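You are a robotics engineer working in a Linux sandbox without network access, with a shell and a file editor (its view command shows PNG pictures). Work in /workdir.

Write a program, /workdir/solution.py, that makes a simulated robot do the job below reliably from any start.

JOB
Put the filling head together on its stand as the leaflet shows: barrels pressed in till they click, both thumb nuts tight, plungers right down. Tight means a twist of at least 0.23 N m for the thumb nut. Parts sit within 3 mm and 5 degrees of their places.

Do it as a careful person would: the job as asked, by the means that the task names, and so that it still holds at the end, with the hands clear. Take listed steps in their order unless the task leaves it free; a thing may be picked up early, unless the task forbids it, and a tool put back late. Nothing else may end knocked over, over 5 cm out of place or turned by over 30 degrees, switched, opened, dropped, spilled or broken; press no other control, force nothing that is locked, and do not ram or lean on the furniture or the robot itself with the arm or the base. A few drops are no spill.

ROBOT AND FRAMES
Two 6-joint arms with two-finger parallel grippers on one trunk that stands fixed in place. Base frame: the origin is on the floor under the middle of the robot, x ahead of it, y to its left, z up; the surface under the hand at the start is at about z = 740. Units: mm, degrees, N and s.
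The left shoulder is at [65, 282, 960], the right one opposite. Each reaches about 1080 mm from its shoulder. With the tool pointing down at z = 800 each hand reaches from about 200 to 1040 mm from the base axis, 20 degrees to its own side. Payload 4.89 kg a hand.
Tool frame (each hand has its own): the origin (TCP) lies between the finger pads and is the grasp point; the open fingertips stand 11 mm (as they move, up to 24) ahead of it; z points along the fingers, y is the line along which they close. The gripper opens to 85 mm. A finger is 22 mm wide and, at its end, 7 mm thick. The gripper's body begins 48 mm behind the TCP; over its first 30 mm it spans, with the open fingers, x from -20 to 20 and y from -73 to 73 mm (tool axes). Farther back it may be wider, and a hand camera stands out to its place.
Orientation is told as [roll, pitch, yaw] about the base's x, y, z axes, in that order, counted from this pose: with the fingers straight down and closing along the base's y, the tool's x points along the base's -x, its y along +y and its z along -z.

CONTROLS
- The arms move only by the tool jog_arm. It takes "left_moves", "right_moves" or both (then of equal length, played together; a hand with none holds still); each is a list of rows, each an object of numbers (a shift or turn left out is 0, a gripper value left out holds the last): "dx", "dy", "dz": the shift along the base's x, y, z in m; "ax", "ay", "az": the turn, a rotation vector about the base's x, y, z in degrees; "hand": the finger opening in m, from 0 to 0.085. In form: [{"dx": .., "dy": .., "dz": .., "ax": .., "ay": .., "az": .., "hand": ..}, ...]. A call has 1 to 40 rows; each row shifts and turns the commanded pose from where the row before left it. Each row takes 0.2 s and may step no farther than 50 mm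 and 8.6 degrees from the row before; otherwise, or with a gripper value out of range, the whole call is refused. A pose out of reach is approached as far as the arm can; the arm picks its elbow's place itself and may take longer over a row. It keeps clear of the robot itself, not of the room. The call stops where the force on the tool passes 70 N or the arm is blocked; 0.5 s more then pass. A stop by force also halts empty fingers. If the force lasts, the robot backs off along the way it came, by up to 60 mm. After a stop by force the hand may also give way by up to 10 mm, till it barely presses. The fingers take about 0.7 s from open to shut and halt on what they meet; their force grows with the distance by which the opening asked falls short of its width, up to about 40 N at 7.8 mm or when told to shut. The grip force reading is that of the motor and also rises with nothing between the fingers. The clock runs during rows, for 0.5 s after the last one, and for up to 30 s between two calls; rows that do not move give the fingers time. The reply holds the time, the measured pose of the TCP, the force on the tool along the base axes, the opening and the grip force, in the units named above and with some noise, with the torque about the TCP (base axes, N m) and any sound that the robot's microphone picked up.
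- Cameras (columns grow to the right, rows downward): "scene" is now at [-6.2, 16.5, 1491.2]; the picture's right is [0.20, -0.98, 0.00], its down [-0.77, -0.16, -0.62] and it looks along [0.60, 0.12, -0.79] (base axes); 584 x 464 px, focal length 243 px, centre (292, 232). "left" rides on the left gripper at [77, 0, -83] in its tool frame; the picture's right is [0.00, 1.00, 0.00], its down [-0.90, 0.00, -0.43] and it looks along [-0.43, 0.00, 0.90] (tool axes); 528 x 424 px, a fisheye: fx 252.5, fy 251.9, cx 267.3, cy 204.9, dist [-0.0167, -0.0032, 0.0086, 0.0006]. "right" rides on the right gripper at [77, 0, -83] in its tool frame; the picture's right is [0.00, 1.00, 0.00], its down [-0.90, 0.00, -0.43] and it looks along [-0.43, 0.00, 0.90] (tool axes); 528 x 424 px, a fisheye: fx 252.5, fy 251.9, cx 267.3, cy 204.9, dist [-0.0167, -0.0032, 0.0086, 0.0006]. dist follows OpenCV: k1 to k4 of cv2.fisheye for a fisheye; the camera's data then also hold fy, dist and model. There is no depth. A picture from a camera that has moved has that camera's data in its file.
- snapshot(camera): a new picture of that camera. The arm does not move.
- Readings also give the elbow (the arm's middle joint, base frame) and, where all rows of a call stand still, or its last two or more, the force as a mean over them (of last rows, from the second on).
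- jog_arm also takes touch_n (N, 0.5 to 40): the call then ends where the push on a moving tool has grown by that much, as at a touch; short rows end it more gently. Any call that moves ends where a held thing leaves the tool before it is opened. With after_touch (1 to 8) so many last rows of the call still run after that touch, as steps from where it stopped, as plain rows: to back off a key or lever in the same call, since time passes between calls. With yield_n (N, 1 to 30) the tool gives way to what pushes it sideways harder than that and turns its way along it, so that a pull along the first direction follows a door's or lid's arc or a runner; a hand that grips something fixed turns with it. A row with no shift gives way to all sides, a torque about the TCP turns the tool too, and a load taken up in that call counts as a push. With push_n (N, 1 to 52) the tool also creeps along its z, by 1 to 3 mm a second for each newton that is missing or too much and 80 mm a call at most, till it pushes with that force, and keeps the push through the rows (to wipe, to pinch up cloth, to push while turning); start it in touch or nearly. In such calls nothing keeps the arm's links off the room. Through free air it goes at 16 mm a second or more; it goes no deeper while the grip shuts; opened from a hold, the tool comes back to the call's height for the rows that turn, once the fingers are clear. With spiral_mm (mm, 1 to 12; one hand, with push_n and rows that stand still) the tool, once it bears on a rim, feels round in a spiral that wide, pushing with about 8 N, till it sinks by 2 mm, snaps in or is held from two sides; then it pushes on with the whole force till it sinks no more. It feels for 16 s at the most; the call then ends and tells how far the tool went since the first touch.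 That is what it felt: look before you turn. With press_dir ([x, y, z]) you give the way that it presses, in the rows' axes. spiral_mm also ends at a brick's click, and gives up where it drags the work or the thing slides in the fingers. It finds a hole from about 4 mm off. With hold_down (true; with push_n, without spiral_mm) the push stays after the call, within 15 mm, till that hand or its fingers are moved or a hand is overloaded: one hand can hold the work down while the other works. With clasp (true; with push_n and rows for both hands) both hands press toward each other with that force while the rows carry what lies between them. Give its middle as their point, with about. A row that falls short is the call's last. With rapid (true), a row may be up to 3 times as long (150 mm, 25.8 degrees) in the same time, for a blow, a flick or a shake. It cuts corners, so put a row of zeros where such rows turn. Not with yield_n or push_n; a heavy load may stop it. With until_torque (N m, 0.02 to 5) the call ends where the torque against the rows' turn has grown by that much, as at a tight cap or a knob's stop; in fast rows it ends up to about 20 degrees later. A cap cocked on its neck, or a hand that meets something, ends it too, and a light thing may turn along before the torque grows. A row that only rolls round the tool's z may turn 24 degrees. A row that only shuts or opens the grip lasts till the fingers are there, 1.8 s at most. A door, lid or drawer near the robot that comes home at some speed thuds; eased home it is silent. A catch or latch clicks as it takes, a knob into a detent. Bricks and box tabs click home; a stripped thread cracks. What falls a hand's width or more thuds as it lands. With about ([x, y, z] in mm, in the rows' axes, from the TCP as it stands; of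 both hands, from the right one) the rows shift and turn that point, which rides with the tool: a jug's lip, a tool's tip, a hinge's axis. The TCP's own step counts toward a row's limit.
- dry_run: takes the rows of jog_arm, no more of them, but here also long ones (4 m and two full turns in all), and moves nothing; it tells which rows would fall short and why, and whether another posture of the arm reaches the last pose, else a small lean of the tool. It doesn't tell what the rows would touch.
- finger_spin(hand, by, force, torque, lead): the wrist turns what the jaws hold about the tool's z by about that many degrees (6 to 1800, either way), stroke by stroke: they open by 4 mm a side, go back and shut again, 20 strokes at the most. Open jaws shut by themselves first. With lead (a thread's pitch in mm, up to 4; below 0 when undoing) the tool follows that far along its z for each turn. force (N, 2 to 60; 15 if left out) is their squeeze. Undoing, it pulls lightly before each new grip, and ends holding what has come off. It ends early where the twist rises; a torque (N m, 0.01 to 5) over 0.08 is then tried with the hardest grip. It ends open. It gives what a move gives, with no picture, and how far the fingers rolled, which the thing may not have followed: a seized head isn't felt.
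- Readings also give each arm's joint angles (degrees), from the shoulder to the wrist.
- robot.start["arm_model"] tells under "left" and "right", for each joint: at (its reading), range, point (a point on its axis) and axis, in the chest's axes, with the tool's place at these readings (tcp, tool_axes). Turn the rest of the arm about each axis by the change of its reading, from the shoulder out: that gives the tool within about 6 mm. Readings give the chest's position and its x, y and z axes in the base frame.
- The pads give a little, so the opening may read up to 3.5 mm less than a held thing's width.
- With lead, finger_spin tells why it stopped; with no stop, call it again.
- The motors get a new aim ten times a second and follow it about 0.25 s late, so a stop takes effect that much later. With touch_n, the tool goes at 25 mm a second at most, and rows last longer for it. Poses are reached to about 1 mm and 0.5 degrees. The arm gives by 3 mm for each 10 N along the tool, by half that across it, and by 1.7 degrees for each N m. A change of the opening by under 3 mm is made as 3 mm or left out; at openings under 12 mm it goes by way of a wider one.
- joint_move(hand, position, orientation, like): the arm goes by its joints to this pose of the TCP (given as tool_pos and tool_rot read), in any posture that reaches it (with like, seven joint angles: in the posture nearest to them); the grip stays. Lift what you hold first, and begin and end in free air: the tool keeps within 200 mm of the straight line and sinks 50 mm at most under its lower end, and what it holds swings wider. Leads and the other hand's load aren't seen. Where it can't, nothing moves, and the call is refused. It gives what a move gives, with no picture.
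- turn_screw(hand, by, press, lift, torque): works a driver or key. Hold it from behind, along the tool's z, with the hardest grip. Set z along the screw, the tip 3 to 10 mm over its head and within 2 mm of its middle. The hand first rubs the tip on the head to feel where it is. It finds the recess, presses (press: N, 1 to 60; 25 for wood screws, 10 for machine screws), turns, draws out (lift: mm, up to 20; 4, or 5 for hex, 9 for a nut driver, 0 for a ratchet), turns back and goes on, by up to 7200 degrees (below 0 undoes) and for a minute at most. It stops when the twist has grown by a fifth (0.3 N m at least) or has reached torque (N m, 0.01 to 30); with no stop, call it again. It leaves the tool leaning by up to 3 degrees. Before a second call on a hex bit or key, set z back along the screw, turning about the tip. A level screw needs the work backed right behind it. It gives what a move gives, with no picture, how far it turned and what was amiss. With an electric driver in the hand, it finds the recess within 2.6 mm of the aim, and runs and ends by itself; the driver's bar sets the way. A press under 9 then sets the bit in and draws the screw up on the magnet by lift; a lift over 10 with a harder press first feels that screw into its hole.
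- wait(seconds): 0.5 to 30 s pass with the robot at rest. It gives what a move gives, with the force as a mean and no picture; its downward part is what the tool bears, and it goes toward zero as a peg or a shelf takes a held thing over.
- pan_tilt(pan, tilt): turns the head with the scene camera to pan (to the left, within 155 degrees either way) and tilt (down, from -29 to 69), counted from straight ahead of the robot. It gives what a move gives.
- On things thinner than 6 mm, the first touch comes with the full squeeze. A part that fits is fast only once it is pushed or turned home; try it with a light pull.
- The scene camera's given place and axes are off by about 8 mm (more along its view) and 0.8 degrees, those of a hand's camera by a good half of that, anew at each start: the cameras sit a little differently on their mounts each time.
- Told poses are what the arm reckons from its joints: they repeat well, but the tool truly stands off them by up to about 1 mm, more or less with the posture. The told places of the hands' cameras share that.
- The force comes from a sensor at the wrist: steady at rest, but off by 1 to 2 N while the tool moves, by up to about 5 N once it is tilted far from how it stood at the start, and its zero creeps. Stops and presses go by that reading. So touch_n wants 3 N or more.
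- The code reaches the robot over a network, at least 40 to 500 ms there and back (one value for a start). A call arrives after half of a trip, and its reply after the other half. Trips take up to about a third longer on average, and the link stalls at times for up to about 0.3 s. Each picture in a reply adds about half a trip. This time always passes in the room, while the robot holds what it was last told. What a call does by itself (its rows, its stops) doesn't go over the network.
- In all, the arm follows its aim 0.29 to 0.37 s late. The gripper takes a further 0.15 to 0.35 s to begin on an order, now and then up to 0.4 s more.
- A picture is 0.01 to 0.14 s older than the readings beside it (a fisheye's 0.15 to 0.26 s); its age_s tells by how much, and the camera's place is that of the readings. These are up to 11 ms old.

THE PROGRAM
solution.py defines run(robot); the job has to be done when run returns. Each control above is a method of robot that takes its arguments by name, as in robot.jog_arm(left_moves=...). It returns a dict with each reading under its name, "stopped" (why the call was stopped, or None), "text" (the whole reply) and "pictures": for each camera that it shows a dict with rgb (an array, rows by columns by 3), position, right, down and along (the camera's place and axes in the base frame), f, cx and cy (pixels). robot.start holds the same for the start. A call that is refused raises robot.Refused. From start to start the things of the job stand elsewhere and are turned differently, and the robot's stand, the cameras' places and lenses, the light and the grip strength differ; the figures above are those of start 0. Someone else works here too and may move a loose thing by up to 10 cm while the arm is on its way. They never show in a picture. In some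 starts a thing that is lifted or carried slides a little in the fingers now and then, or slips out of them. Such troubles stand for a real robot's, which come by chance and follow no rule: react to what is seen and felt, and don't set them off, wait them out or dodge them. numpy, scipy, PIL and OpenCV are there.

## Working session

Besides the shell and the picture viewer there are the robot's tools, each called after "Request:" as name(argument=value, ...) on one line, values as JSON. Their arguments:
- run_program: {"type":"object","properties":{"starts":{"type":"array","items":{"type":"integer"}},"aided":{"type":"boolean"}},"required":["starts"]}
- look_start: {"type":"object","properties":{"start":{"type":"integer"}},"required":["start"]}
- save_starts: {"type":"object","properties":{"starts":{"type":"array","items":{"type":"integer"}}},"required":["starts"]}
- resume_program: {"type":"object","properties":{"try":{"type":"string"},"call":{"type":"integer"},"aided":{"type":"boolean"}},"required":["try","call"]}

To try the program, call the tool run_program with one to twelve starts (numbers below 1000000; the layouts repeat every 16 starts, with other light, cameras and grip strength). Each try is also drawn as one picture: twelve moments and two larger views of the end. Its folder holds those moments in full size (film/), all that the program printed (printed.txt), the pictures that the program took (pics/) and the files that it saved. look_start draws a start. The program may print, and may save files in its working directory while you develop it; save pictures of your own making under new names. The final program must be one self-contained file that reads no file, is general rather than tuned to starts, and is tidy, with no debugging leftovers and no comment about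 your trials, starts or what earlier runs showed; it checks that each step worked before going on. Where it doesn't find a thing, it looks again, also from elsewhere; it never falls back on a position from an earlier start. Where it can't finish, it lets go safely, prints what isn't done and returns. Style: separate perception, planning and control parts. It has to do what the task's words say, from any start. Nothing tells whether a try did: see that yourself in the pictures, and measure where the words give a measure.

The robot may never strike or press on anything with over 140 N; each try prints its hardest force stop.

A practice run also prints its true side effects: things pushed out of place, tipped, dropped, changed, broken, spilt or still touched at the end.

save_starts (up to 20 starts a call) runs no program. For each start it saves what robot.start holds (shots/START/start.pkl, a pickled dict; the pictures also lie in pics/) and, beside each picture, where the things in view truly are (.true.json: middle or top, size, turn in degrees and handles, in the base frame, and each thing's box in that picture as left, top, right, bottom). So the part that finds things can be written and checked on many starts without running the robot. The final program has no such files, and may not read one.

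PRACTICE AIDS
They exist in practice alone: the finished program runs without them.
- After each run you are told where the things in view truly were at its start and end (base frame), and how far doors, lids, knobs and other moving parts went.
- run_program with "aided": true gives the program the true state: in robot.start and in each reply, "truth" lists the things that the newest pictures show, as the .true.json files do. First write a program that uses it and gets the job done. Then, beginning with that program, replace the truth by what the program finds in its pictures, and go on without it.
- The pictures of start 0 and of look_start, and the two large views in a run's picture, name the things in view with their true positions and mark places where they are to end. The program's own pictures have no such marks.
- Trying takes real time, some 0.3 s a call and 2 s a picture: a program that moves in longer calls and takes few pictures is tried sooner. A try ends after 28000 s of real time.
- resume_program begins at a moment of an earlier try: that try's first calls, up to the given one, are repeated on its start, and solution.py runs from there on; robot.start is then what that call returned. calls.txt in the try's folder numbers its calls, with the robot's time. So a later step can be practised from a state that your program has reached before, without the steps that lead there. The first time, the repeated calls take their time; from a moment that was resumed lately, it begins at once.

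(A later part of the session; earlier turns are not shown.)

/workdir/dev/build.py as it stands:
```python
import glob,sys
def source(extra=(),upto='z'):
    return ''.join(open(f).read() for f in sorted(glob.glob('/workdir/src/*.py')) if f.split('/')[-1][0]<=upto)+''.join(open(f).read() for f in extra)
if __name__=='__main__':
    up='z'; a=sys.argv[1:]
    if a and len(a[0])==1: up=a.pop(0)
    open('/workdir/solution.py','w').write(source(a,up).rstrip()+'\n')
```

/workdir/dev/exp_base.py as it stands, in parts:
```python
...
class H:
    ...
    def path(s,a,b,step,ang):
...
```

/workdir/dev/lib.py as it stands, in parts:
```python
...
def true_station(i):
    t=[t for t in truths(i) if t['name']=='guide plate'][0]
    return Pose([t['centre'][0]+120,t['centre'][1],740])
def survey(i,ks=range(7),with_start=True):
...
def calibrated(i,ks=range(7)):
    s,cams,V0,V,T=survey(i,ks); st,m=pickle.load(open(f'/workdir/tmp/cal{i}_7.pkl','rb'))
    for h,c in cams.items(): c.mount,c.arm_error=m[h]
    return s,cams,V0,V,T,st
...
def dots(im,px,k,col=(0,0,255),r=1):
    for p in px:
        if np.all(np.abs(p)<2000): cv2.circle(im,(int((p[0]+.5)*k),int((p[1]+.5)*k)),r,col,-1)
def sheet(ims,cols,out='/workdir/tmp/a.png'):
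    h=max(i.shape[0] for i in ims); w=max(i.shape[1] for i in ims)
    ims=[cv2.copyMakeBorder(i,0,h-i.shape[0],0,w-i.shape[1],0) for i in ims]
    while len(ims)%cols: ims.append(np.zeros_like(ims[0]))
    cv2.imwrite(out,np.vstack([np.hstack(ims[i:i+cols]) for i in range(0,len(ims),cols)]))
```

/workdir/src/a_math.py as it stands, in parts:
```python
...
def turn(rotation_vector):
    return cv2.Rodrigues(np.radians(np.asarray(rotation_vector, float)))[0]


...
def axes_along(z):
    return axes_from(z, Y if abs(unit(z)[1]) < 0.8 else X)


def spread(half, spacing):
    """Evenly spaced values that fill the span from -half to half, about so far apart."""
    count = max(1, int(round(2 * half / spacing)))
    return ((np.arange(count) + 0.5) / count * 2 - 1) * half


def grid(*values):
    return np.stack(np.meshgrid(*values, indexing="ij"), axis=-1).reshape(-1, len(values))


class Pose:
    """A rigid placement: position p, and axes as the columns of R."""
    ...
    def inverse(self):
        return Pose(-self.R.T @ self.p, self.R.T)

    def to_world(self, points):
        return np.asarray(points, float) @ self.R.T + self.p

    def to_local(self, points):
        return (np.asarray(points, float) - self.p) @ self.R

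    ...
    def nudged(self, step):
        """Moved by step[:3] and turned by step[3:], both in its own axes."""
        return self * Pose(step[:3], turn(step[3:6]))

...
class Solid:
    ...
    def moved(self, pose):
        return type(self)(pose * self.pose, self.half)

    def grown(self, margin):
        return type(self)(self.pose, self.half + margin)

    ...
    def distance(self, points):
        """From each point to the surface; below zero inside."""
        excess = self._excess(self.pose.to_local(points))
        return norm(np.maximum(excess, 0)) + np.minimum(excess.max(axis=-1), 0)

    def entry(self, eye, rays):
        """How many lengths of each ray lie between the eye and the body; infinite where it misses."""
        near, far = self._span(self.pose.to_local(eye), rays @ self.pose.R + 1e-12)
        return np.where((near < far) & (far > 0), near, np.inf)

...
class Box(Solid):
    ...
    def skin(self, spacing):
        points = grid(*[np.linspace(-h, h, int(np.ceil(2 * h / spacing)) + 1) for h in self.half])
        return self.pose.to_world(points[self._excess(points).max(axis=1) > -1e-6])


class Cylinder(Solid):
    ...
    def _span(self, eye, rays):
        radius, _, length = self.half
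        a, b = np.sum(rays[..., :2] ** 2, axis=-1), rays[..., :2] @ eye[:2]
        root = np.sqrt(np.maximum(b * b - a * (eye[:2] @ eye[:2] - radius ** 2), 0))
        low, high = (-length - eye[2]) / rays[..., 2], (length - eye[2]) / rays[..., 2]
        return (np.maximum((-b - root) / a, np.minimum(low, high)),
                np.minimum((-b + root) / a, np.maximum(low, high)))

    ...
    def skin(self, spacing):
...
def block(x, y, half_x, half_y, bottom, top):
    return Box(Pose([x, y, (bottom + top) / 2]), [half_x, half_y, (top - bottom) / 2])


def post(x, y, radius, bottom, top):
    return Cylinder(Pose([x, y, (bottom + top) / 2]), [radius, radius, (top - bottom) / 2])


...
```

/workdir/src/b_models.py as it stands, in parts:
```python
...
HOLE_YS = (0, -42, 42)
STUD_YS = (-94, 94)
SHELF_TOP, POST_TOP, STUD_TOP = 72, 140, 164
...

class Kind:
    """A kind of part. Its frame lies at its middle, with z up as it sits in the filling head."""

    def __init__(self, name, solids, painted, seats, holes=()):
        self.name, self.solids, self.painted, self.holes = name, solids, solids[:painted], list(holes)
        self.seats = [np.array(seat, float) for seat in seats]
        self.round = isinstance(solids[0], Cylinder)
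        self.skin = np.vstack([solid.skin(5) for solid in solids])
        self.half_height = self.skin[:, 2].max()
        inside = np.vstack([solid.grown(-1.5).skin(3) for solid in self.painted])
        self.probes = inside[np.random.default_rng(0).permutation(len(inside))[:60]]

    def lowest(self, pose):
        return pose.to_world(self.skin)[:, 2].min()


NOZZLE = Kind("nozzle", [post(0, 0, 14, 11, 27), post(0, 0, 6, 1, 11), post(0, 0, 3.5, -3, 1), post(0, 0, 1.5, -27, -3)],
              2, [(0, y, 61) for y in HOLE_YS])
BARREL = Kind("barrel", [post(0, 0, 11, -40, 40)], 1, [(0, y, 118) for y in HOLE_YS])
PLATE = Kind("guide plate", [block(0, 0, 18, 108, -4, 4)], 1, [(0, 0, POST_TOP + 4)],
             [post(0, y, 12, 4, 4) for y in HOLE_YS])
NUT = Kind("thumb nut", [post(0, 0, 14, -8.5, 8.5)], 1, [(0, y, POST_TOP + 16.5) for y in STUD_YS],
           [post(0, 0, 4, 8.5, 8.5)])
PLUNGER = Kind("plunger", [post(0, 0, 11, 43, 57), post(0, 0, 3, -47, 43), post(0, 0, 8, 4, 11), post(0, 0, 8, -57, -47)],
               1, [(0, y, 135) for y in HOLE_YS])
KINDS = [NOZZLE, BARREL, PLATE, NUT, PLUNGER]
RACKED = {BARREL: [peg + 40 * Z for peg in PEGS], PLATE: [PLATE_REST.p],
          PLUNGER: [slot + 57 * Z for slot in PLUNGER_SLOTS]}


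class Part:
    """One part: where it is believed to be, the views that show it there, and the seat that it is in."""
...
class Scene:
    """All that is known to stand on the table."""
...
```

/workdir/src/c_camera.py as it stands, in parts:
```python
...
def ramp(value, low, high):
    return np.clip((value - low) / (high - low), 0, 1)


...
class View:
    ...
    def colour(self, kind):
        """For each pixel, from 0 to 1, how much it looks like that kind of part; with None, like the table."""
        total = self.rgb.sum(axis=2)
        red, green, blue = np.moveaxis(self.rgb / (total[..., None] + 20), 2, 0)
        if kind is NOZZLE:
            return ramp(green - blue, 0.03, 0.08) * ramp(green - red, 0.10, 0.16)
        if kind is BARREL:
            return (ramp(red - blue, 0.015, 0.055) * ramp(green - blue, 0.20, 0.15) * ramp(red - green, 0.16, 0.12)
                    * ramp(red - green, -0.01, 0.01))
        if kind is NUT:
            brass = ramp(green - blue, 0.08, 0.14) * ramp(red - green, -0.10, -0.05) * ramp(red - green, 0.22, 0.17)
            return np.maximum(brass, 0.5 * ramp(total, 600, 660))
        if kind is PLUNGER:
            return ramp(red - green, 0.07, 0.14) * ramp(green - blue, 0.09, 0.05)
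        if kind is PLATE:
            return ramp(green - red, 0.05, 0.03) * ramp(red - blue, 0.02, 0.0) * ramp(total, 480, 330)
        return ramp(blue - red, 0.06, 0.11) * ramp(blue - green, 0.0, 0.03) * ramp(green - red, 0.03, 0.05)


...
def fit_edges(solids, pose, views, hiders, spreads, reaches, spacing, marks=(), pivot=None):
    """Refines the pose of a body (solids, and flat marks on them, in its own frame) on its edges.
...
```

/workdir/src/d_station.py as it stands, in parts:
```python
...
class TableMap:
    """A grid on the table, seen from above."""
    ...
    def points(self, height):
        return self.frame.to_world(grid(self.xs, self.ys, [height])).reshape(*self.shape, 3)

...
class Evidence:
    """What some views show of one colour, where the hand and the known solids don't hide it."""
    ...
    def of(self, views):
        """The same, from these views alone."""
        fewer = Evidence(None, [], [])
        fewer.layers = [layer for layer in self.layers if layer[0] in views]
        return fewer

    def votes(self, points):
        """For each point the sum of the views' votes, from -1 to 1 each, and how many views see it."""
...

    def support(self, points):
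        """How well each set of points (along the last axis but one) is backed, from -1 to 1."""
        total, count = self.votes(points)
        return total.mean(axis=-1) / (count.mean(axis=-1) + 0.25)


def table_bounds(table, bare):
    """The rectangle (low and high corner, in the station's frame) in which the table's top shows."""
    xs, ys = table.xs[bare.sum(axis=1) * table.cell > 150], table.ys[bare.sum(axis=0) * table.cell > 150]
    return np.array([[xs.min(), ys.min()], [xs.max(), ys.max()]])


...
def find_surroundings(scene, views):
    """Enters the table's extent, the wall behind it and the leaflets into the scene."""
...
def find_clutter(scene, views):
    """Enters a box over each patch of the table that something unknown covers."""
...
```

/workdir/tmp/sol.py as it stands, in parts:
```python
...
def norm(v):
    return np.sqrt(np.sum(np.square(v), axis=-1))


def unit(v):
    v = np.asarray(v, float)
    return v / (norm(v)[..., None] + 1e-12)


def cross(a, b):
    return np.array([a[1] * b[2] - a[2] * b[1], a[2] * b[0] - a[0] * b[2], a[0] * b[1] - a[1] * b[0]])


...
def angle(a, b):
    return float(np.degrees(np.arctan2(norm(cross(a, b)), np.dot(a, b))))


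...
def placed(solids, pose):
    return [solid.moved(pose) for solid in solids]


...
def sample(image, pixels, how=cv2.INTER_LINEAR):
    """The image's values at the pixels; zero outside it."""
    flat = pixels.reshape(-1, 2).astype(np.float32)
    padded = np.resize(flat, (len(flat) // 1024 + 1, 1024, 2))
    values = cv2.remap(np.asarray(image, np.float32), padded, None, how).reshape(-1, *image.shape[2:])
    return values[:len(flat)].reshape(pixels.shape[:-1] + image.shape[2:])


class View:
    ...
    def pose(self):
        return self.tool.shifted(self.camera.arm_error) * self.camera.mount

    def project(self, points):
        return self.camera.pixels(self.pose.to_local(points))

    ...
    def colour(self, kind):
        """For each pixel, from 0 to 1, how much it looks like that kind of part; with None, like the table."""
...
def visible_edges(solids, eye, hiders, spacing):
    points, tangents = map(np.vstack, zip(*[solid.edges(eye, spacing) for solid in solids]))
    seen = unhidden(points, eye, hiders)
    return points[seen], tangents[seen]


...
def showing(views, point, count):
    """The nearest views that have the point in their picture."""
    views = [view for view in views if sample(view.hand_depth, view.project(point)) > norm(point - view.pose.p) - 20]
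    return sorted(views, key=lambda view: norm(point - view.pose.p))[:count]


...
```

View /workdir/tmp/a.png

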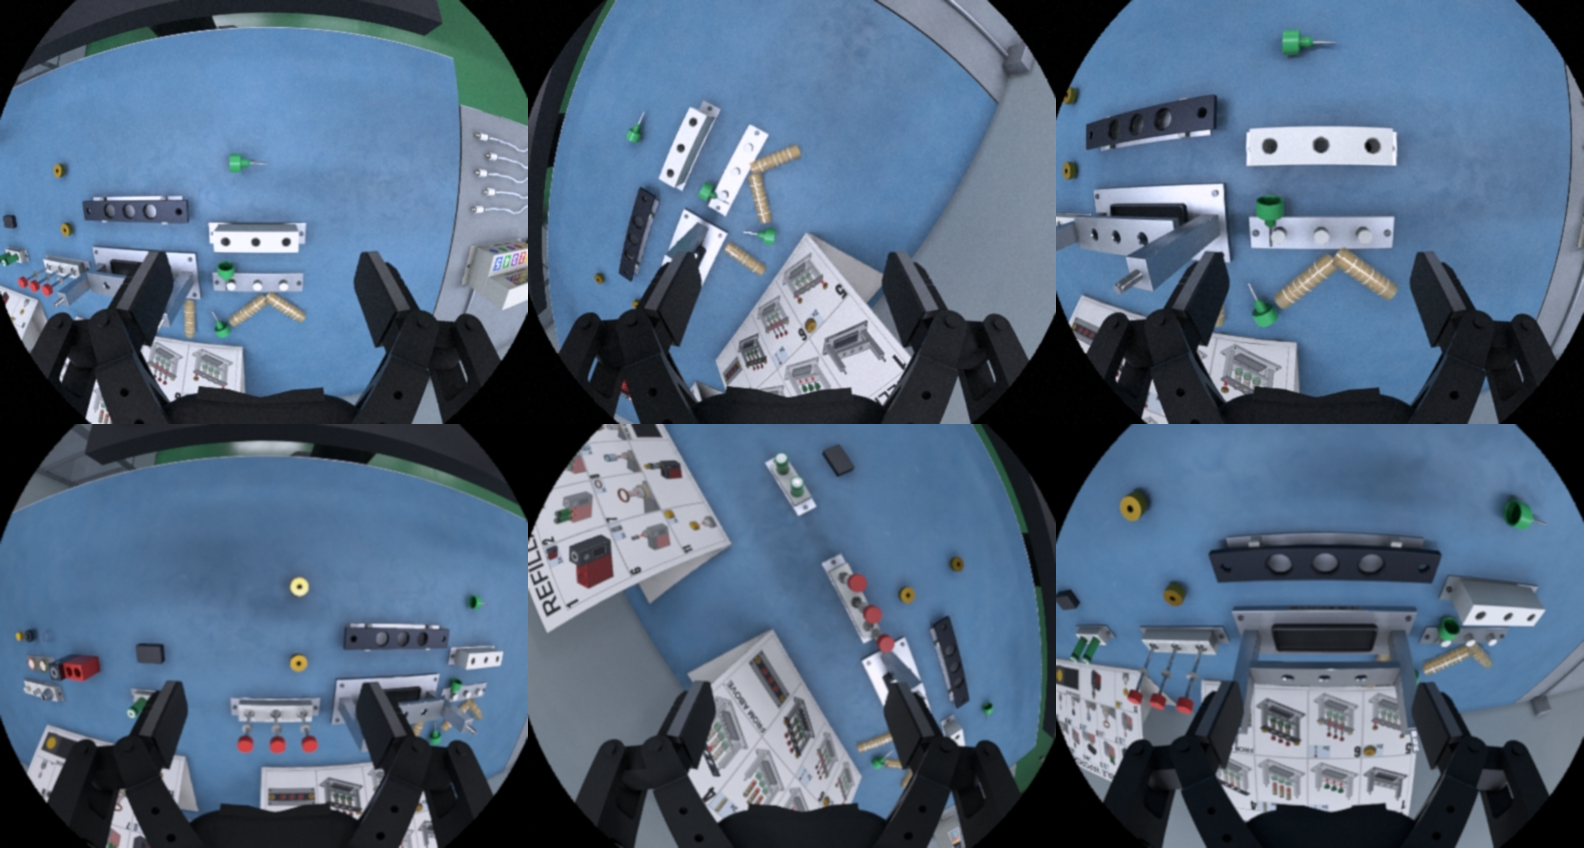

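```bash
cd /workdir && export OMP_NUM_THREADS=1 && cat > dev/v_crops.py <<'E'
from lib import *
NAME={'nozzle':'filling nozzle','barrel':'dosing barrel','guide plate':'guide plate','thumb nut':'thumb nut','plunger':'dosing plunger'}
k=getattr(sol,sys.argv[1]); ims=[]
for i in map(int,sys.argv[2:]):
    s,cams,V0,V,T,st=calibrated(i)
    for t in [t for t in T if t['name']==NAME[k.name]][:2]:
        c=np.array(t['centre'])
        for v in showing(V,c,3)[::2]:
            px=v.project(c); r=int(252*(k.half_height+14)/norm(c-v.pose.p))
            M=np.float32([[60/r,0,60-px[0]*60/r],[0,60/r,60-px[1]*60/r]])
            ims+=[cv2.warpAffine(np.clip(v.rgb[:,:,::-1],0,255).astype(np.uint8),M,(120,120),flags=cv2.INTER_CUBIC),cv2.warpAffine(np.dstack([v.colour(k)*255]*3).astype(np.uint8),M,(120,120))]
sheet(ims,16)
E
python3 dev/v_crops.py BARREL 0 1 2 3 4 5 6 7 8 9 10 11 12 13 14 15
python3 - <<'E'
import sys; sys.path.insert(0,'dev')
from lib import *
for n in ('filling nozzle','dosing barrel'):
    print(n,[[(round(t['tilt']),round(t['centre'][2]-740)) for t in survey(i,[])[4] if t['name']==n] for i in range(16)])
E
```

```text
filling nozzle [[(89, 14), (89, 14), (89, 14)], [(89, 14), (78, 11), (89, 14)], [(89, 14), (89, 14), (89, 14)], [(72, 10), (89, 14), (72, 10)], [(89, 14), (89, 14), (89, 14)], [(72, 10), (89, 14), (89, 14)], [(89, 14), (89, 14), (72, 10)], [(89, 14), (89, 14), (89, 14)], [(89, 14), (89, 14), (89, 14)], [(89, 14), (89, 14), (89, 14)], [(89, 14), (89, 14), (89, 14)], [(89, 14), (89, 14), (72, 10)], [(89, 14), (89, 14), (89, 14)], [(90, 14), (89, 14), (89, 14)], [(89, 14), (89, 14), (89, 14)], [(89, 14), (89, 14), (89, 14)]]
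dosing barrel [[(90, 11), (84, 15), (95, 14)], [(88, 12), (90, 11), (90, 11)], [(95, 14), (90, 11), (90, 11)], [(90, 11), (94, 13), (90, 11)], [(90, 11), (0, 44), (90, 11)], [(90, 11), (90, 11), (90, 11)], [(90, 11), (90, 11), (90, 11)], [(90, 11), (90, 11), (0, 44)], [(90, 11), (90, 11), (90, 11)], [(90, 11), (90, 15), (95, 15)], [(90, 11), (90, 11), (90, 11)], [(90, 11), (90, 11), (93, 13)], [(90, 11), (90, 11), (90, 11)], [(90, 11), (90, 11), (90, 15)], [(90, 11), (90, 11), (90, 11)], [(90, 11), (90, 11), (90, 11)]]
```

View /workdir/tmp/a.png

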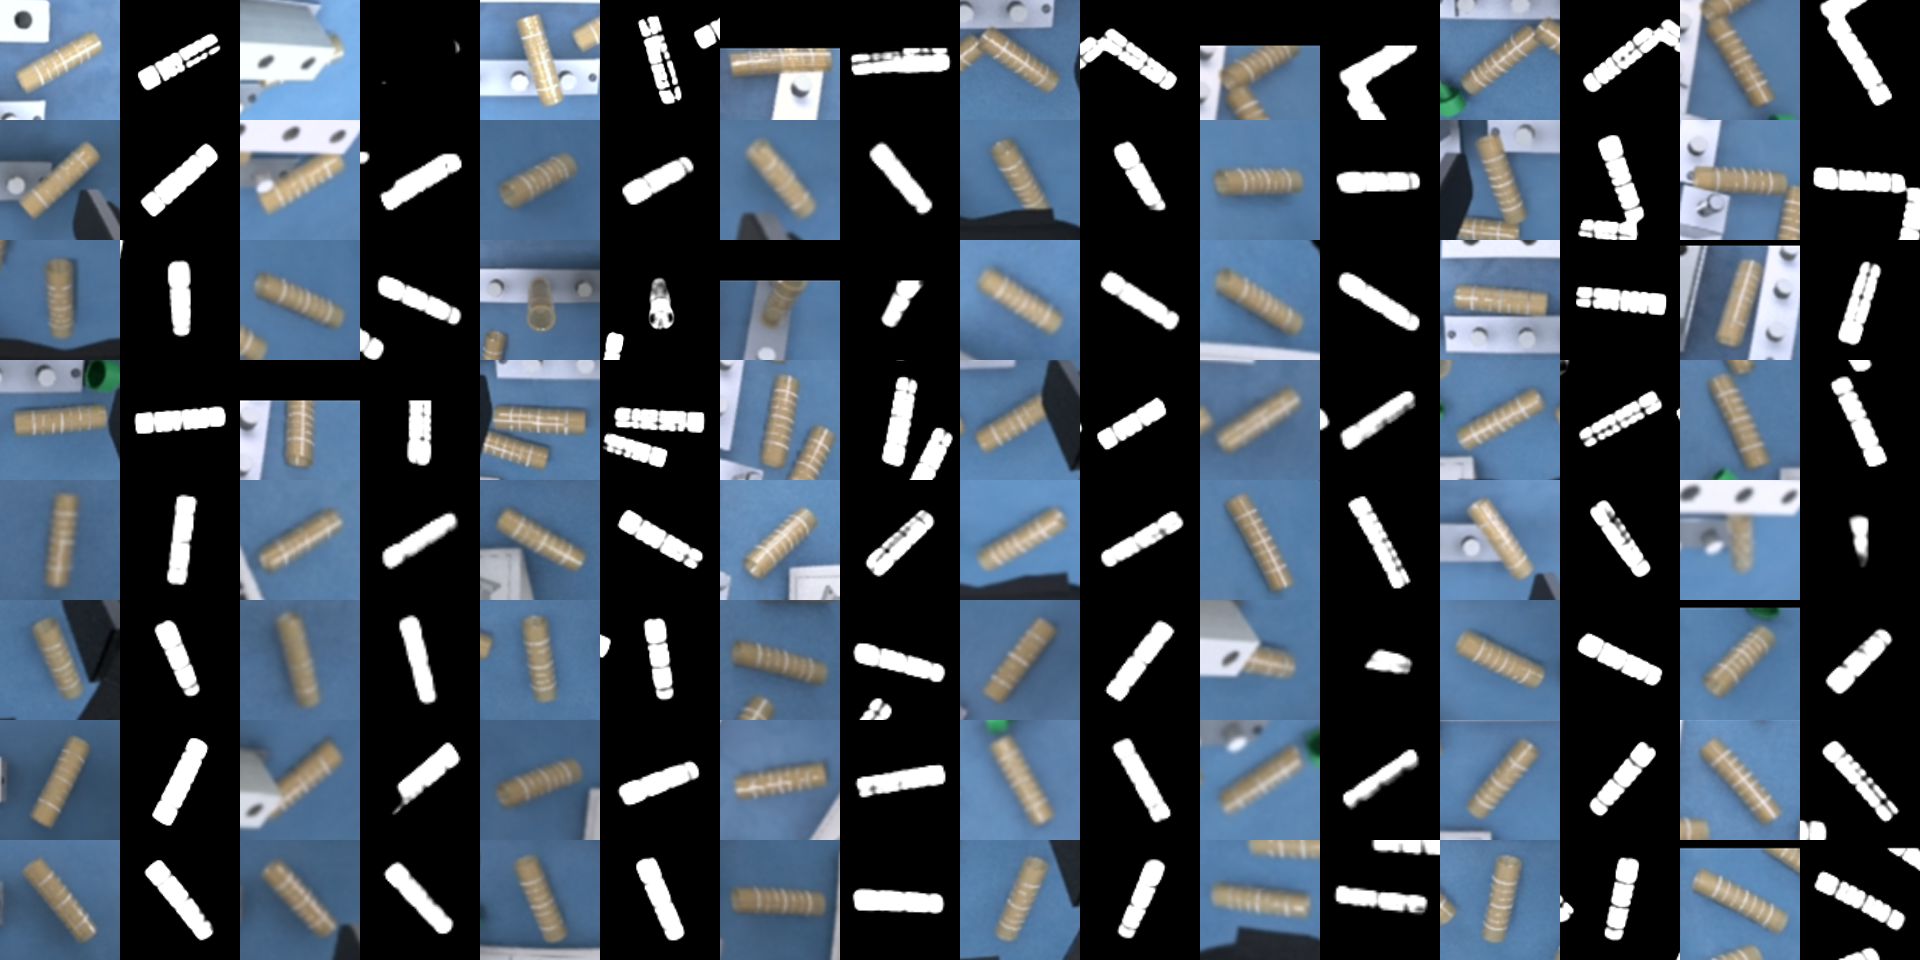

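```bash
cd /workdir && export OMP_NUM_THREADS=1 && cat > tmp/x.py <<'E'
import sys; sys.path.insert(0,'dev')
from lib import *
ims=[]
for i in (4,7):
    s,cams,V0,V,T,st=calibrated(i)
    t=[t for t in T if t['name']=='dosing barrel' and t['tilt']<5][0]; c=np.array(t['centre'])
    for v in V:
        d=c-v.pose.p
        if norm(d)<380 and angle(d,-Z)>25 and sample(v.hand_depth,v.project(c))>norm(d):
            side=unit(cross(d,Z)); P=c+np.arange(55,-55,-.3)[:,None,None]*Z+np.arange(-20,20,.3)[None,:,None]*side
            ims.append(np.clip(sample(v.rgb,v.project(P),cv2.INTER_CUBIC)[:,:,::-1],0,255).astype(np.uint8))
for f in sorted(glob.glob('runs/00[4-7]_start0/b_*.pkl')):
    d=pickle.load(open(f,'rb')); print(f,[(t['centre'],t['tilt']) for t in d['truth'] if t['name']=='dosing barrel' and t['centre'][2]>790])
sheet(ims,12)
E
python3 tmp/x.py; ls runs/003_start0/pics | grep png | head -50 | tr '\n' ' '
```

```text
runs/005_start0/b_got.pkl []
runs/005_start0/b_in.pkl [([624.0, 107.0, 859.0], 180)]
runs/005_start0/b_over.pkl [([624.0, 107.0, 873.0], 179)]
runs/005_start0/b_pre.pkl []
runs/005_start0/b_pulled.pkl [([624.0, 107.0, 858.0], 180)]
runs/005_start0/b_pushed.pkl [([624.0, 107.0, 858.0], 179)]
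runs/006_start0/b_got.pkl []
runs/006_start0/b_in.pkl [([624.0, 107.0, 859.0], 180)]
runs/006_start0/b_out.pkl [([624.0, 107.0, 858.0], 180)]
runs/006_start0/b_over.pkl [([624.0, 107.0, 873.0], 179)]
runs/006_start0/b_pre.pkl []
runs/006_start0/b_pulled.pkl [([624.0, 107.0, 858.0], 180)]
runs/006_start0/b_pushed.pkl [([624.0, 107.0, 858.0], 179)]
000_left.png 000_right.png 000_scene.png 004_left.png 006_left.png 009_left.png 013_left.png 015_left.png 018_left.png 022_left.png 024_left.png 027_left.png 030_left.png 033_left.png 036_left.png 038_left.png 042_left.png 045_left.png 048_left.png 050_left.png 057_right.png 059_right.png 062_right.png 065_right.png 068_right.png 071_right.png 
```

View /workdir/tmp/a.png

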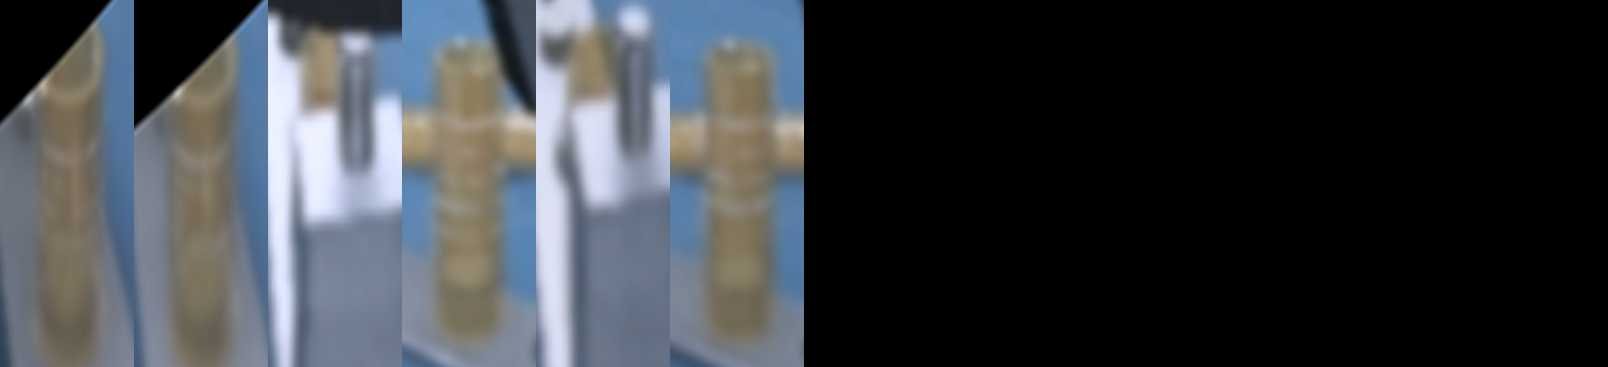

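```bash
cd /workdir && export OMP_NUM_THREADS=1 && python3 dev/v_crops.py NOZZLE 0 1 2 3 4 5 6 7 && cp tmp/a.png tmp/b.png && python3 dev/v_crops.py NUT 0 1 2 3 4 5 6 7 && python3 -c "
import cv2,numpy as np
cv2.imwrite('tmp/a.png',np.vstack([cv2.imread('tmp/b.png'),cv2.imread('tmp/a.png')]))"
```

```text
(no output)
```

View /workdir/tmp/a.png

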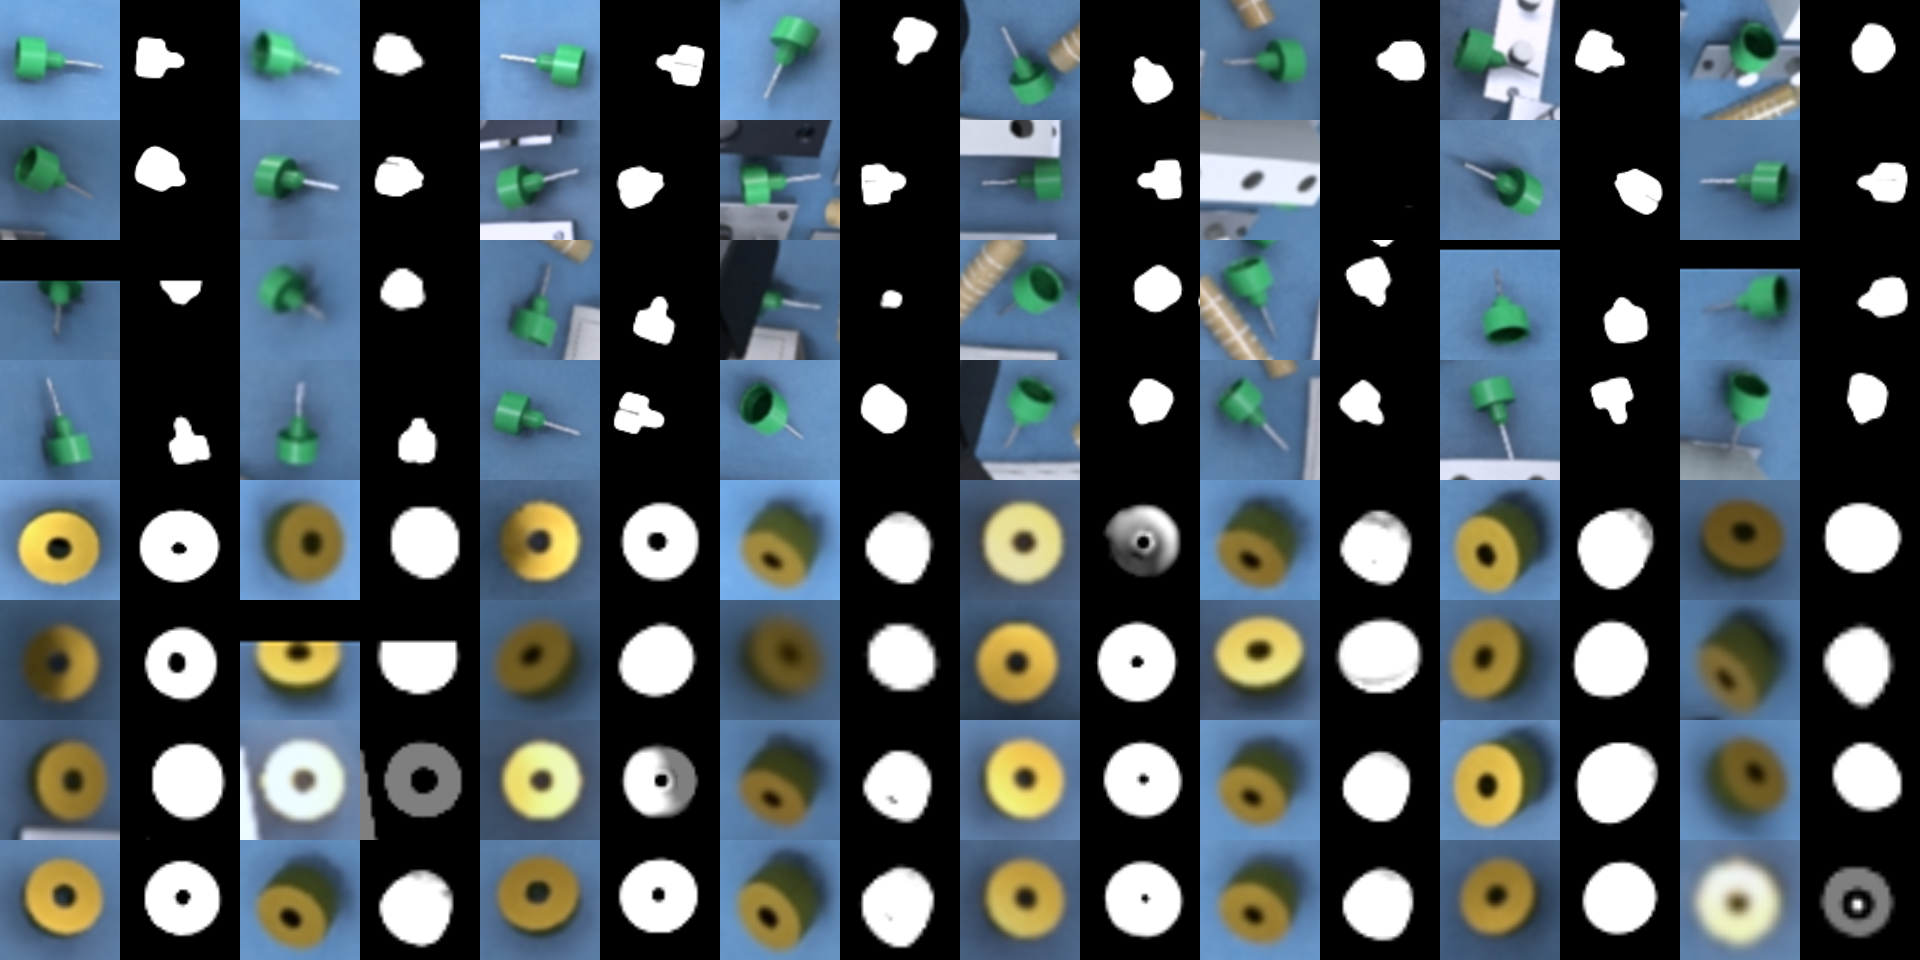

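```bash
cd /workdir && export OMP_NUM_THREADS=1 && python3 - <<'E'
import re
def sub(f,a,b,n=1):
    s=open(f).read(); assert a in s,(f,a); open(f,'w').write(s.replace(a,b,n))
sub('src/a_math.py','''        a, b = np.sum(rays[..., :2] ** 2, axis=-1), rays[..., :2] @ eye[:2]
        root = np.sqrt(np.maximum(b * b - a * (eye[:2] @ eye[:2] - radius ** 2), 0))
        low, high = (-length - eye[2]) / rays[..., 2], (length - eye[2]) / rays[..., 2]
''','''        (x, y, z), (dx, dy, dz) = np.moveaxis(eye, -1, 0), np.moveaxis(rays, -1, 0)
        a, b = dx * dx + dy * dy, dx * x + dy * y
        root = np.sqrt(np.maximum(b * b - a * (x * x + y * y - radius ** 2), 0))
        low, high = (-length - z) / dz, (length - z) / dz
''')
s=open('src/b_models.py').read()
a=s.index('class Kind:'); b=s.index('KINDS = ')
s=s[:a]+'''class Kind:
    """A kind of part. Its frame lies at its middle, with z up as it sits in the filling head.

    The first solid is its body; so many solids as painted tells have the kind's colour. The tilts are those
    of its axis in which it can rest on the table, the most usual first.
    """

    def __init__(self, name, solids, painted, tilts, seats, holes=()):
        self.name, self.solids, self.painted, self.holes = name, solids, solids[:painted], list(holes)
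        self.body, self.tilts = solids[0], tilts
        self.seats = [np.array(seat, float) for seat in seats]
        self.round = isinstance(self.body, Cylinder)
        self.skin = np.vstack([solid.skin(5) for solid in solids])
        self.half_height = self.skin[:, 2].max()

    def height(self, axes):
        """How far its middle stands above its lowest point."""
        return -(self.skin @ axes[2]).min()


NOZZLE = Kind("nozzle", [post(0, 0, 14, 11, 27), post(0, 0, 6, 1, 11), post(0, 0, 3.5, -3, 1), post(0, 0, 1.5, -27, -3)],
              3, (89.5, 72, 180), [(0, y, 61) for y in HOLE_YS])
BARREL = Kind("barrel", [post(0, 0, 11, -40, 40)], 1, (90, 0), [(0, y, 118) for y in HOLE_YS])
PLATE = Kind("guide plate", [block(0, 0, 18, 108, -4, 4)], 1, (0,), [(0, 0, POST_TOP + 4)],
             [post(0, y, 12, 4, 4) for y in HOLE_YS])
NUT = Kind("thumb nut", [post(0, 0, 14, -8.5, 8.5)], 1, (0, 90), [(0, y, POST_TOP + 16.5) for y in STUD_YS],
           [post(0, 0, 4, 8.5, 8.5)])
PLUNGER = Kind("plunger", [post(0, 0, 11, 43, 57), post(0, 0, 3, -47, 43), post(0, 0, 8, 4, 11), post(0, 0, 8, -57, -47)],
               1, (88.3,), [(0, y, 135) for y in HOLE_YS])
'''+s[b:]
open('src/b_models.py','w').write(s)
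sub('src/c_camera.py','''            return (ramp(red - blue, 0.015, 0.055) * ramp(green - blue, 0.20, 0.15) * ramp(red - green, 0.16, 0.12)
                    * ramp(red - green, -0.01, 0.01))
''','''            amber = (ramp(red - blue, 0.005, 0.035) * ramp(green - blue, 0.20, 0.15) * ramp(red - green, 0.16, 0.12)
                     * ramp(red - green, -0.015, 0.005))
            return cv2.morphologyEx(amber, cv2.MORPH_CLOSE, np.ones((5, 5)))
''')
sub('src/c_camera.py','ramp(green - blue, 0.08, 0.14) * ramp(red - green, -0.10, -0.05)','ramp(green - blue, 0.05, 0.11) * ramp(red - green, -0.12, -0.07)')
s=open('src/d_station.py').read()
a=s.index('    def support(self, points):'); b=s.index('def table_bounds')
open('src/d_station.py','w').write(s[:a].rstrip()+'\n\n\n'+s[b:])
E
cat > src/e_parts.py <<'E'
# ======================================================================================================
# Perception: the parts
# ======================================================================================================

GOOD_MATCH = 0.55
FLAT, FREE = np.array([1, 1, 1e-3, 1e-3, 1e-3, 2.5]), np.array([1, 1, 1, 2.5, 2.5, 2.5])


class Sight:
    """The rays of some views that pass through a region, each with its vote for one kind of part."""

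    def __init__(self, kind, evidence, region, spacing):
        self.kind, bundles = kind, [np.zeros((0, 8))]
        steps = spread(norm(region.half), spacing)
        for view, layer in evidence.layers:
            eye = view.pose.p
            rays = Pose(region.pose.p - eye, axes_along(region.pose.p - eye)).to_world(grid(steps, steps, [0]))
            rays = unit(rays[np.isfinite(region.entry(eye, rays))])
            seen = sample(layer, view.project(eye + rays))
            bundles.append(np.hstack([np.tile(eye, (len(rays), 1)), rays, seen])[seen[:, 1] > 0])
        bundles = np.vstack(bundles)
        self.eyes, self.rays, self.votes, self.depths = bundles[:, :3], bundles[:, 3:6], bundles[:, 6], bundles[:, 7]
        self.ray_area = spacing ** 2

    def covered(self, poses, margin=0):
        """For each pose of the part, the rays on which its colour would show."""
        places, axes = np.array([pose.p for pose in poses]), np.array([pose.R for pose in poses])
        eyes, rays = (self.eyes - places[:, None]) @ axes, self.rays @ axes
        return np.any([solid.grown(margin).entry(eyes, rays) < self.depths + 2 for solid in self.kind.painted], axis=0)

    def scores(self, poses):
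        return np.concatenate([self.covered(poses[i:i + 8]) @ self.votes for i in range(0, len(poses), 8)])

    def match(self, pose):
        """From 0 to 1, how well the colour fills the part's outline and ends there; low where little is seen."""
        inside, around, shown = self.covered([pose])[0], self.covered([pose], 6)[0], (self.votes + 1) / 2
        return shown @ inside / (inside.sum() + 0.7 * shown @ (around & ~inside) + 150 / self.ray_area)


def near(solids, points, reach):
    return [solid for solid in solids if np.min(solid.distance(points)) < reach]


def showing(views, point, count):
    """The nearest views that have the point in their picture."""
    views = [view for view in views if sample(view.hand_depth, view.project(point)) > norm(point - view.pose.p) - 20]
    return sorted(views, key=lambda view: norm(point - view.pose.p))[:count]


def body_middle(kind, pose):
    return Pose(pose.to_world(kind.body.pose.p))


def resting_guesses(kind, tilt, seed):
    """Poses in which the part rests at this tilt on the table, with its body over the seed."""
    width, length = kind.body.half[0], kind.body.half[2 if kind.round else 1]
    flat = kind.round and tilt % 180 == 0
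    guesses = []
    for yaw in [0] if flat else np.arange(0, 360 if len(kind.solids) > 1 else 180, min(20, 60 * width / length)):
        axes = turn(yaw * Z) @ turn(tilt * Y) if kind.round else turn((yaw + 90) * Z)
        offset = axes @ kind.body.pose.p * [1, 1, 0] - kind.height(axes) * Z
        shifts = grid(spread(width if flat else length, 0.7 * width), spread(0.75 * width, width / 2), [0])
        guesses += [Pose(seed - offset + shift, axes) for shift in shifts @ turn(-yaw * Z)]
    return guesses


def climb(sight, pose, spreads, pivot):
    """Searches at random, ever closer, for the nearby pose that the colours back best."""
    random = np.random.default_rng(1)
    offset, middle = pivot.inverse() * pose, np.zeros(6)
    for _ in range(5):
        steps = middle + spreads * random.standard_normal((16 * np.sum(spreads > 0.05), 6))
        elite = steps[np.argsort(-sight.scores([pivot.nudged(step) * offset for step in steps]))[:len(steps) // 6]]
        middle, spreads = elite.mean(axis=0), 0.7 * elite.std(axis=0) + 0.3 * spreads
    return pivot.nudged(middle) * offset


def refine(kind, pose, views, hiders, spreads, pivot):
    return fit_edges(kind.solids, pose, views, hiders, spreads, (2.5, 2, 1.5), 2.5 if kind.round else 5, kind.holes, pivot)


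def freedom(kind, pose, solids):
    """How a resting part's pose may vary: only in the table's plane, unless something may prop it up."""
    return FREE if near(solids, pose.to_world(kind.skin), 2) else FLAT


def close_sight(kind, evidence, pose):
    body = kind.body.moved(pose)
    return Sight(kind, evidence, body.grown(20 if kind is NOZZLE else 11), kind.body.half.prod() ** (1 / 3) / 6)


def fit_at_seed(kind, evidence, seed, solids):
    """The match and the pose of the part that best explains the colour about the seed."""
    reach = 2 * kind.body.half.max()
    coarse = Sight(kind, evidence, post(*seed[:2], reach, seed[2], seed[2] + 30), kind.body.half.prod() ** (1 / 3) / 3)
    best = 0, None
    for rank, tilt in enumerate(kind.tilts):
        guesses = resting_guesses(kind, tilt, seed)
        scores = coarse.scores(guesses) * (0.9 if tilt % 180 == 0 and rank else 1)
        if scores.max() * coarse.ray_area < 0.7 * best[0] + 30:
            continue
        pose = guesses[scores.argmax()]
        sight = close_sight(kind, evidence, pose)
        pose = climb(sight, pose, 3 * FLAT, body_middle(kind, pose))
        if freedom(kind, pose, solids) is FREE:
            pose = climb(sight, pose, 1.8 * FREE, body_middle(kind, pose))
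        score = sight.scores([pose])[0] * sight.ray_area * (0.94 if kind is NUT and rank else 1)
        if score > best[0]:
            best = score, (sight.match(pose), pose)
    return best[1]


def find_seeds(kind, scene, evidence, around):
    """Points on the table, best first, at which the views agree on the kind's colour."""
    low, high = np.maximum(scene.bounds[0], [-420, -560]), np.minimum(scene.bounds[1], [400, 600])
    if around is not None:
        middle = scene.station.to_local(around)[:2]
        low, high = np.maximum(low, middle - 170), np.minimum(high, middle + 170)
    table = TableMap(scene.station, low, high, 3.0)
    total, count = evidence.votes(table.points(12 if kind.round else 6))
    backing = cv2.GaussianBlur(total / (count + 0.25), (0, 0), 1.5)
    seeds = []
    while backing.max() > 0.2 and len(seeds) < 20:
        index = np.unravel_index(backing.argmax(), backing.shape)
        seeds.append(table.place(index))
        cv2.circle(backing, (int(index[1]), int(index[0])), 7 if kind.round else 20, -1, -1)
    return seeds


def overlap(kind, pose, other):
    return np.mean(kind.body.moved(other).distance(pose.to_world(kind.body.grown(-3).skin(4))) < 0) > 0.1


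def find_parts(kind, scene, views, wanted, around=None):
    """Up to so many parts of the kind that the scene doesn't hold yet, the most certain first."""
    solids = scene.solids()
    evidence, found = Evidence(kind, views, solids), []
    for place in RACKED.get(kind, []):
        pose = scene.station * Pose(place)
        match = close_sight(kind, evidence.of(showing(views, pose.p, 6)), pose).match(pose)
        if match > GOOD_MATCH and all(norm(part.pose.p - pose.p) > 10 for part in scene.parts):
            found.append((match + 0.15, pose))
    for seed in find_seeds(kind, scene, evidence, around) if len(found) < wanted else []:
        if all(kind.body.moved(pose).distance(seed + 10 * Z) > 3 for _, pose in found):
            found += filter(None, [fit_at_seed(kind, evidence.of(showing(views, seed, 6)), seed, solids)])
    parts = []
    for match, pose in sorted(found, key=lambda entry: -entry[0]):
        if match > 0.2 and len(parts) < wanted and not any(overlap(kind, pose, part.pose) for part in parts):
            parts.append(Part(kind, pose, showing(views, pose.p, 6)))
            parts[-1].backing = match; parts[-1].rough = pose
    for part in parts:
        hiders = solids + [solid for other in parts if other is not part for solid in other.solids]
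        spreads = 1.5 * freedom(kind, part.pose, hiders)
        part.pose = refine(kind, part.pose, part.views, hiders, spreads, body_middle(kind, part.pose))
    return parts
E
cat > dev/t_parts.py <<'E'
from lib import *
NAME={'nozzle':'filling nozzle','barrel':'dosing barrel','guide plate':'guide plate','thumb nut':'thumb nut','plunger':'dosing plunger'}
for i in map(int,sys.argv[2:]):
    s,cams,V0,V,T,st=calibrated(i,eval(sys.argv[1])); t=time.time(); V=V0+V
    sc=Scene(st); find_surroundings(sc,V); t1=time.time(); line=f'{i}:'
    for k in (PLATE,PLUNGER,NOZZLE,BARREL,NUT):
        n=len(k.seats); t3=time.time(); ps=find_parts(k,sc,V,n+(k not in(PLATE,PLUNGER))); sc.parts+=ps[:n]; out=[]
        def err(pose):
            tt=min([t for t in T if t['name']==NAME[k.name]],key=lambda t:norm(pose.p-t['centre'])); e=pose.p-st.p+true_station(i).p-tt['centre']
            a=angle(pose.axis,Z); return e,(min(abs(a-tt['tilt']),abs(180-a-tt['tilt'])) if k in(BARREL,NUT) else abs(a-tt['tilt']))
        E=[err(p.pose) for p in ps[:n]]; R=[err(p.rough) for p in ps[:n]]
        line+=f" |{k.name[:3]} {min([p.backing for p in ps[:n]],default=0):.2f}"+(f"/{ps[n].backing:.2f}" if len(ps)>n else '')+f" r{max([norm(e) for e,a in R],default=0):.1f} e{max([norm(e) for e,a in E],default=0):.1f} a{max([a for e,a in E],default=0):.0f}"+(' MISSING' if len(ps)<n else '')
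    t2=time.time(); find_clutter(sc,V)
    print(line,'t',round(t2-t1),flush=True)
    for p in sc.parts: p.views=[]; p.kind=p.kind.name
    pickle.dump(sc,open(f'tmp/scene{i}.pkl','wb'))
E
(python3 dev/t_parts.py "range(7)" 0 1 2 3 4 5 6 7 > tmp/o1.txt 2>&1 &  sleep 2; python3 dev/t_parts.py "range(7)" 8 9 10 11 12 13 14 15 > tmp/o2.txt 2>&1; wait); cat tmp/o1.txt tmp/o2.txt
```

```text
0: |gui 0.80 r0.0 e0.4 a1 |plu 0.97 r0.1 e0.6 a1 |noz 0.70 r29.7 e28.6 a1 |bar 0.70 r2.8 e0.8 a1 |thu 0.72 r0.6 e0.6 a0 t 11
1: |gui 0.83 r0.0 e0.3 a1 |plu 0.89 r0.0 e0.7 a0 |noz 0.76 r24.7 e25.4 a91 |bar 0.73 r2.4 e1.5 a1 |thu 0.71 r5.9 e6.0 a90 t 14
2: |gui 0.86 r0.3 e0.8 a1 |plu 0.95 r0.6 e1.4 a1 |noz 0.75 r1.3 e0.7 a1 |bar 0.73 r2.1 e0.8 a1 |thu 0.62 r5.8 e6.7 a90 t 11
3: |gui 0.85 r0.0 e0.3 a1 |plu 0.93 r0.0 e1.9 a1 |noz 0.66 r29.2 e28.6 a28 |bar 0.73 r2.9 e2.7 a3 |thu 0.73 r5.8 e5.8 a90 t 16
4: |gui 0.90 r0.0 e0.5 a1 |plu 0.92 r0.0 e1.0 a1 |noz 0.75 r4.4 e4.6 a17 |bar 0.75 r3.4 e0.8 a1 |thu 0.68 r5.9 e5.9 a90 t 11
5: |gui 0.85 r0.1 e0.4 a1 |plu 0.91 r0.3 e0.6 a0 |noz 0.74 r1.4 e0.6 a1 |bar 0.73 r4.2 e1.7 a0 |thu 0.73 r6.0 e6.0 a90 t 11
6: |gui 0.85 r0.1 e0.3 a1 |plu 0.96 r0.2 e0.5 a0 |noz 0.78 r3.5 e0.9 a1 |bar 0.77 r1.7 e0.6 a0 |thu 0.69 r5.8 e5.8 a90 t 12
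7: |gui 0.90 r0.0 e0.3 a3 |plu 0.93 r0.1 e0.6 a0 |noz 0.77 r1.6 e0.7 a0 |bar 0.73 r1.2 e1.0 a0 |thu 0.64 r5.8 e6.2 a90 t 11
8: |gui 0.85 r0.2 e0.4 a2 |plu 0.95 r0.5 e1.0 a1 |noz 0.76 r1.2 e0.8 a1 |bar 0.75 r3.7 e1.4 a1 |thu 0.71 r5.8 e6.1 a90 t 11
9: |gui 0.87 r0.0 e1.0 a4 |plu 0.91 r0.0 e1.1 a1 |noz 0.76 r1.1 e1.4 a1 |bar 0.71 r4.4 e1.2 a4 |thu 0.69 r5.8 e6.0 a90 t 13
10: |gui 0.89 r0.0 e0.5 a1 |plu 0.93 r0.0 e0.4 a0 |noz 0.80 r1.3 e1.0 a1 |bar 0.71 r2.7 e0.6 a0 |thu 0.72 r5.8 e6.0 a90 t 13
11: |gui 0.85 r0.1 e0.6 a1 |plu 0.96 r0.2 e0.4 a0 |noz 0.73 r19.9 e19.8 a91 |bar 0.74 r2.4 e1.0 a0 |thu 0.53 r6.1 e6.1 a90 t 12
12: |gui 0.87 r0.1 e0.8 a2 |plu 0.94 r0.2 e0.5 a0 |noz 0.74 r1.8 e1.2 a1 |bar 0.75 r2.1 e1.7 a0 |thu 0.64 r5.8 e5.9 a90 t 11
13: |gui 0.82 r0.1 e0.5 a2 |plu 0.95 r0.2 e0.8 a1 |noz 0.72 r5.5 e5.2 a18 |bar 0.65 r6.1 e3.2 a5 |thu 0.74 r5.9 e6.0 a90 t 11
14: |gui 0.79 r0.0 e0.4 a1 |plu 0.95 r0.0 e0.9 a0 |noz 0.77 r1.1 e0.9 a1 |bar 0.74 r1.9 e0.7 a1 |thu 0.72 r1.8 e0.7 a0 t 12
15: |gui 0.82 r0.0 e0.3 a1 |plu 0.91 r0.0 e0.4 a0 |noz 0.78 r1.7 e0.9 a0 |bar 0.72 r3.0 e0.4 a0 |thu 0.71 r5.8 e6.0 a90 t 11
```

```bash
cd /workdir && export OMP_NUM_THREADS=1 && cat > tmp/x.py <<'E'
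import sys; sys.path.insert(0,'dev')
from lib import *
ims=[]
for i in (2,5):
    s,cams,V0,V,T,st=calibrated(i); V=V0+V
    sc=Scene(st); find_surroundings(sc,V)
    for p in find_parts(NUT,sc,V,2):
        up=Pose([*p.pose.p[:2],sc.table+8.5]); ev=Evidence(NUT,p.views,sc.solids()); S=close_sight(NUT,ev,up)
        print(S.scores([up,p.rough]),S.match(up),S.match(p.rough))
        for v in p.views:
            c=up.p; px=v.project(c); r=int(252*(26)/norm(c-v.pose.p))
            M=np.float32([[60/r,0,60-px[0]*60/r],[0,60/r,60-px[1]*60/r]])
            a=cv2.warpAffine(np.clip(v.rgb[:,:,::-1],0,255).astype(np.uint8),M,(120,120),flags=cv2.INTER_CUBIC); b=cv2.warpAffine(np.dstack([v.colour(NUT)*255]*3).astype(np.uint8),M,(120,120))
            for im in(a,b):
                for q,col in((up,(0,0,255)),(p.rough,(0,255,0))):
                    P=v.project(visible_edges(placed(NUT.solids,q),v.pose.p,placed(NUT.solids,q),2)[0]); dots(im,P@M[:,:2].T+M[:,2]-.5,1,col,0)
            ims+=[a,b]
sheet(ims,12)
E
python3 tmp/x.py
```

```text
[452.77 468.99] 0.6736697735566783 0.6829277087668015
[178.98 306.8 ] 0.5539891569897029 0.6120291596110258
[583.75 588.15] 0.7242675166035057 0.726898438988031
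[340.36 480.46] 0.619337011544467 0.6936969473169106
```

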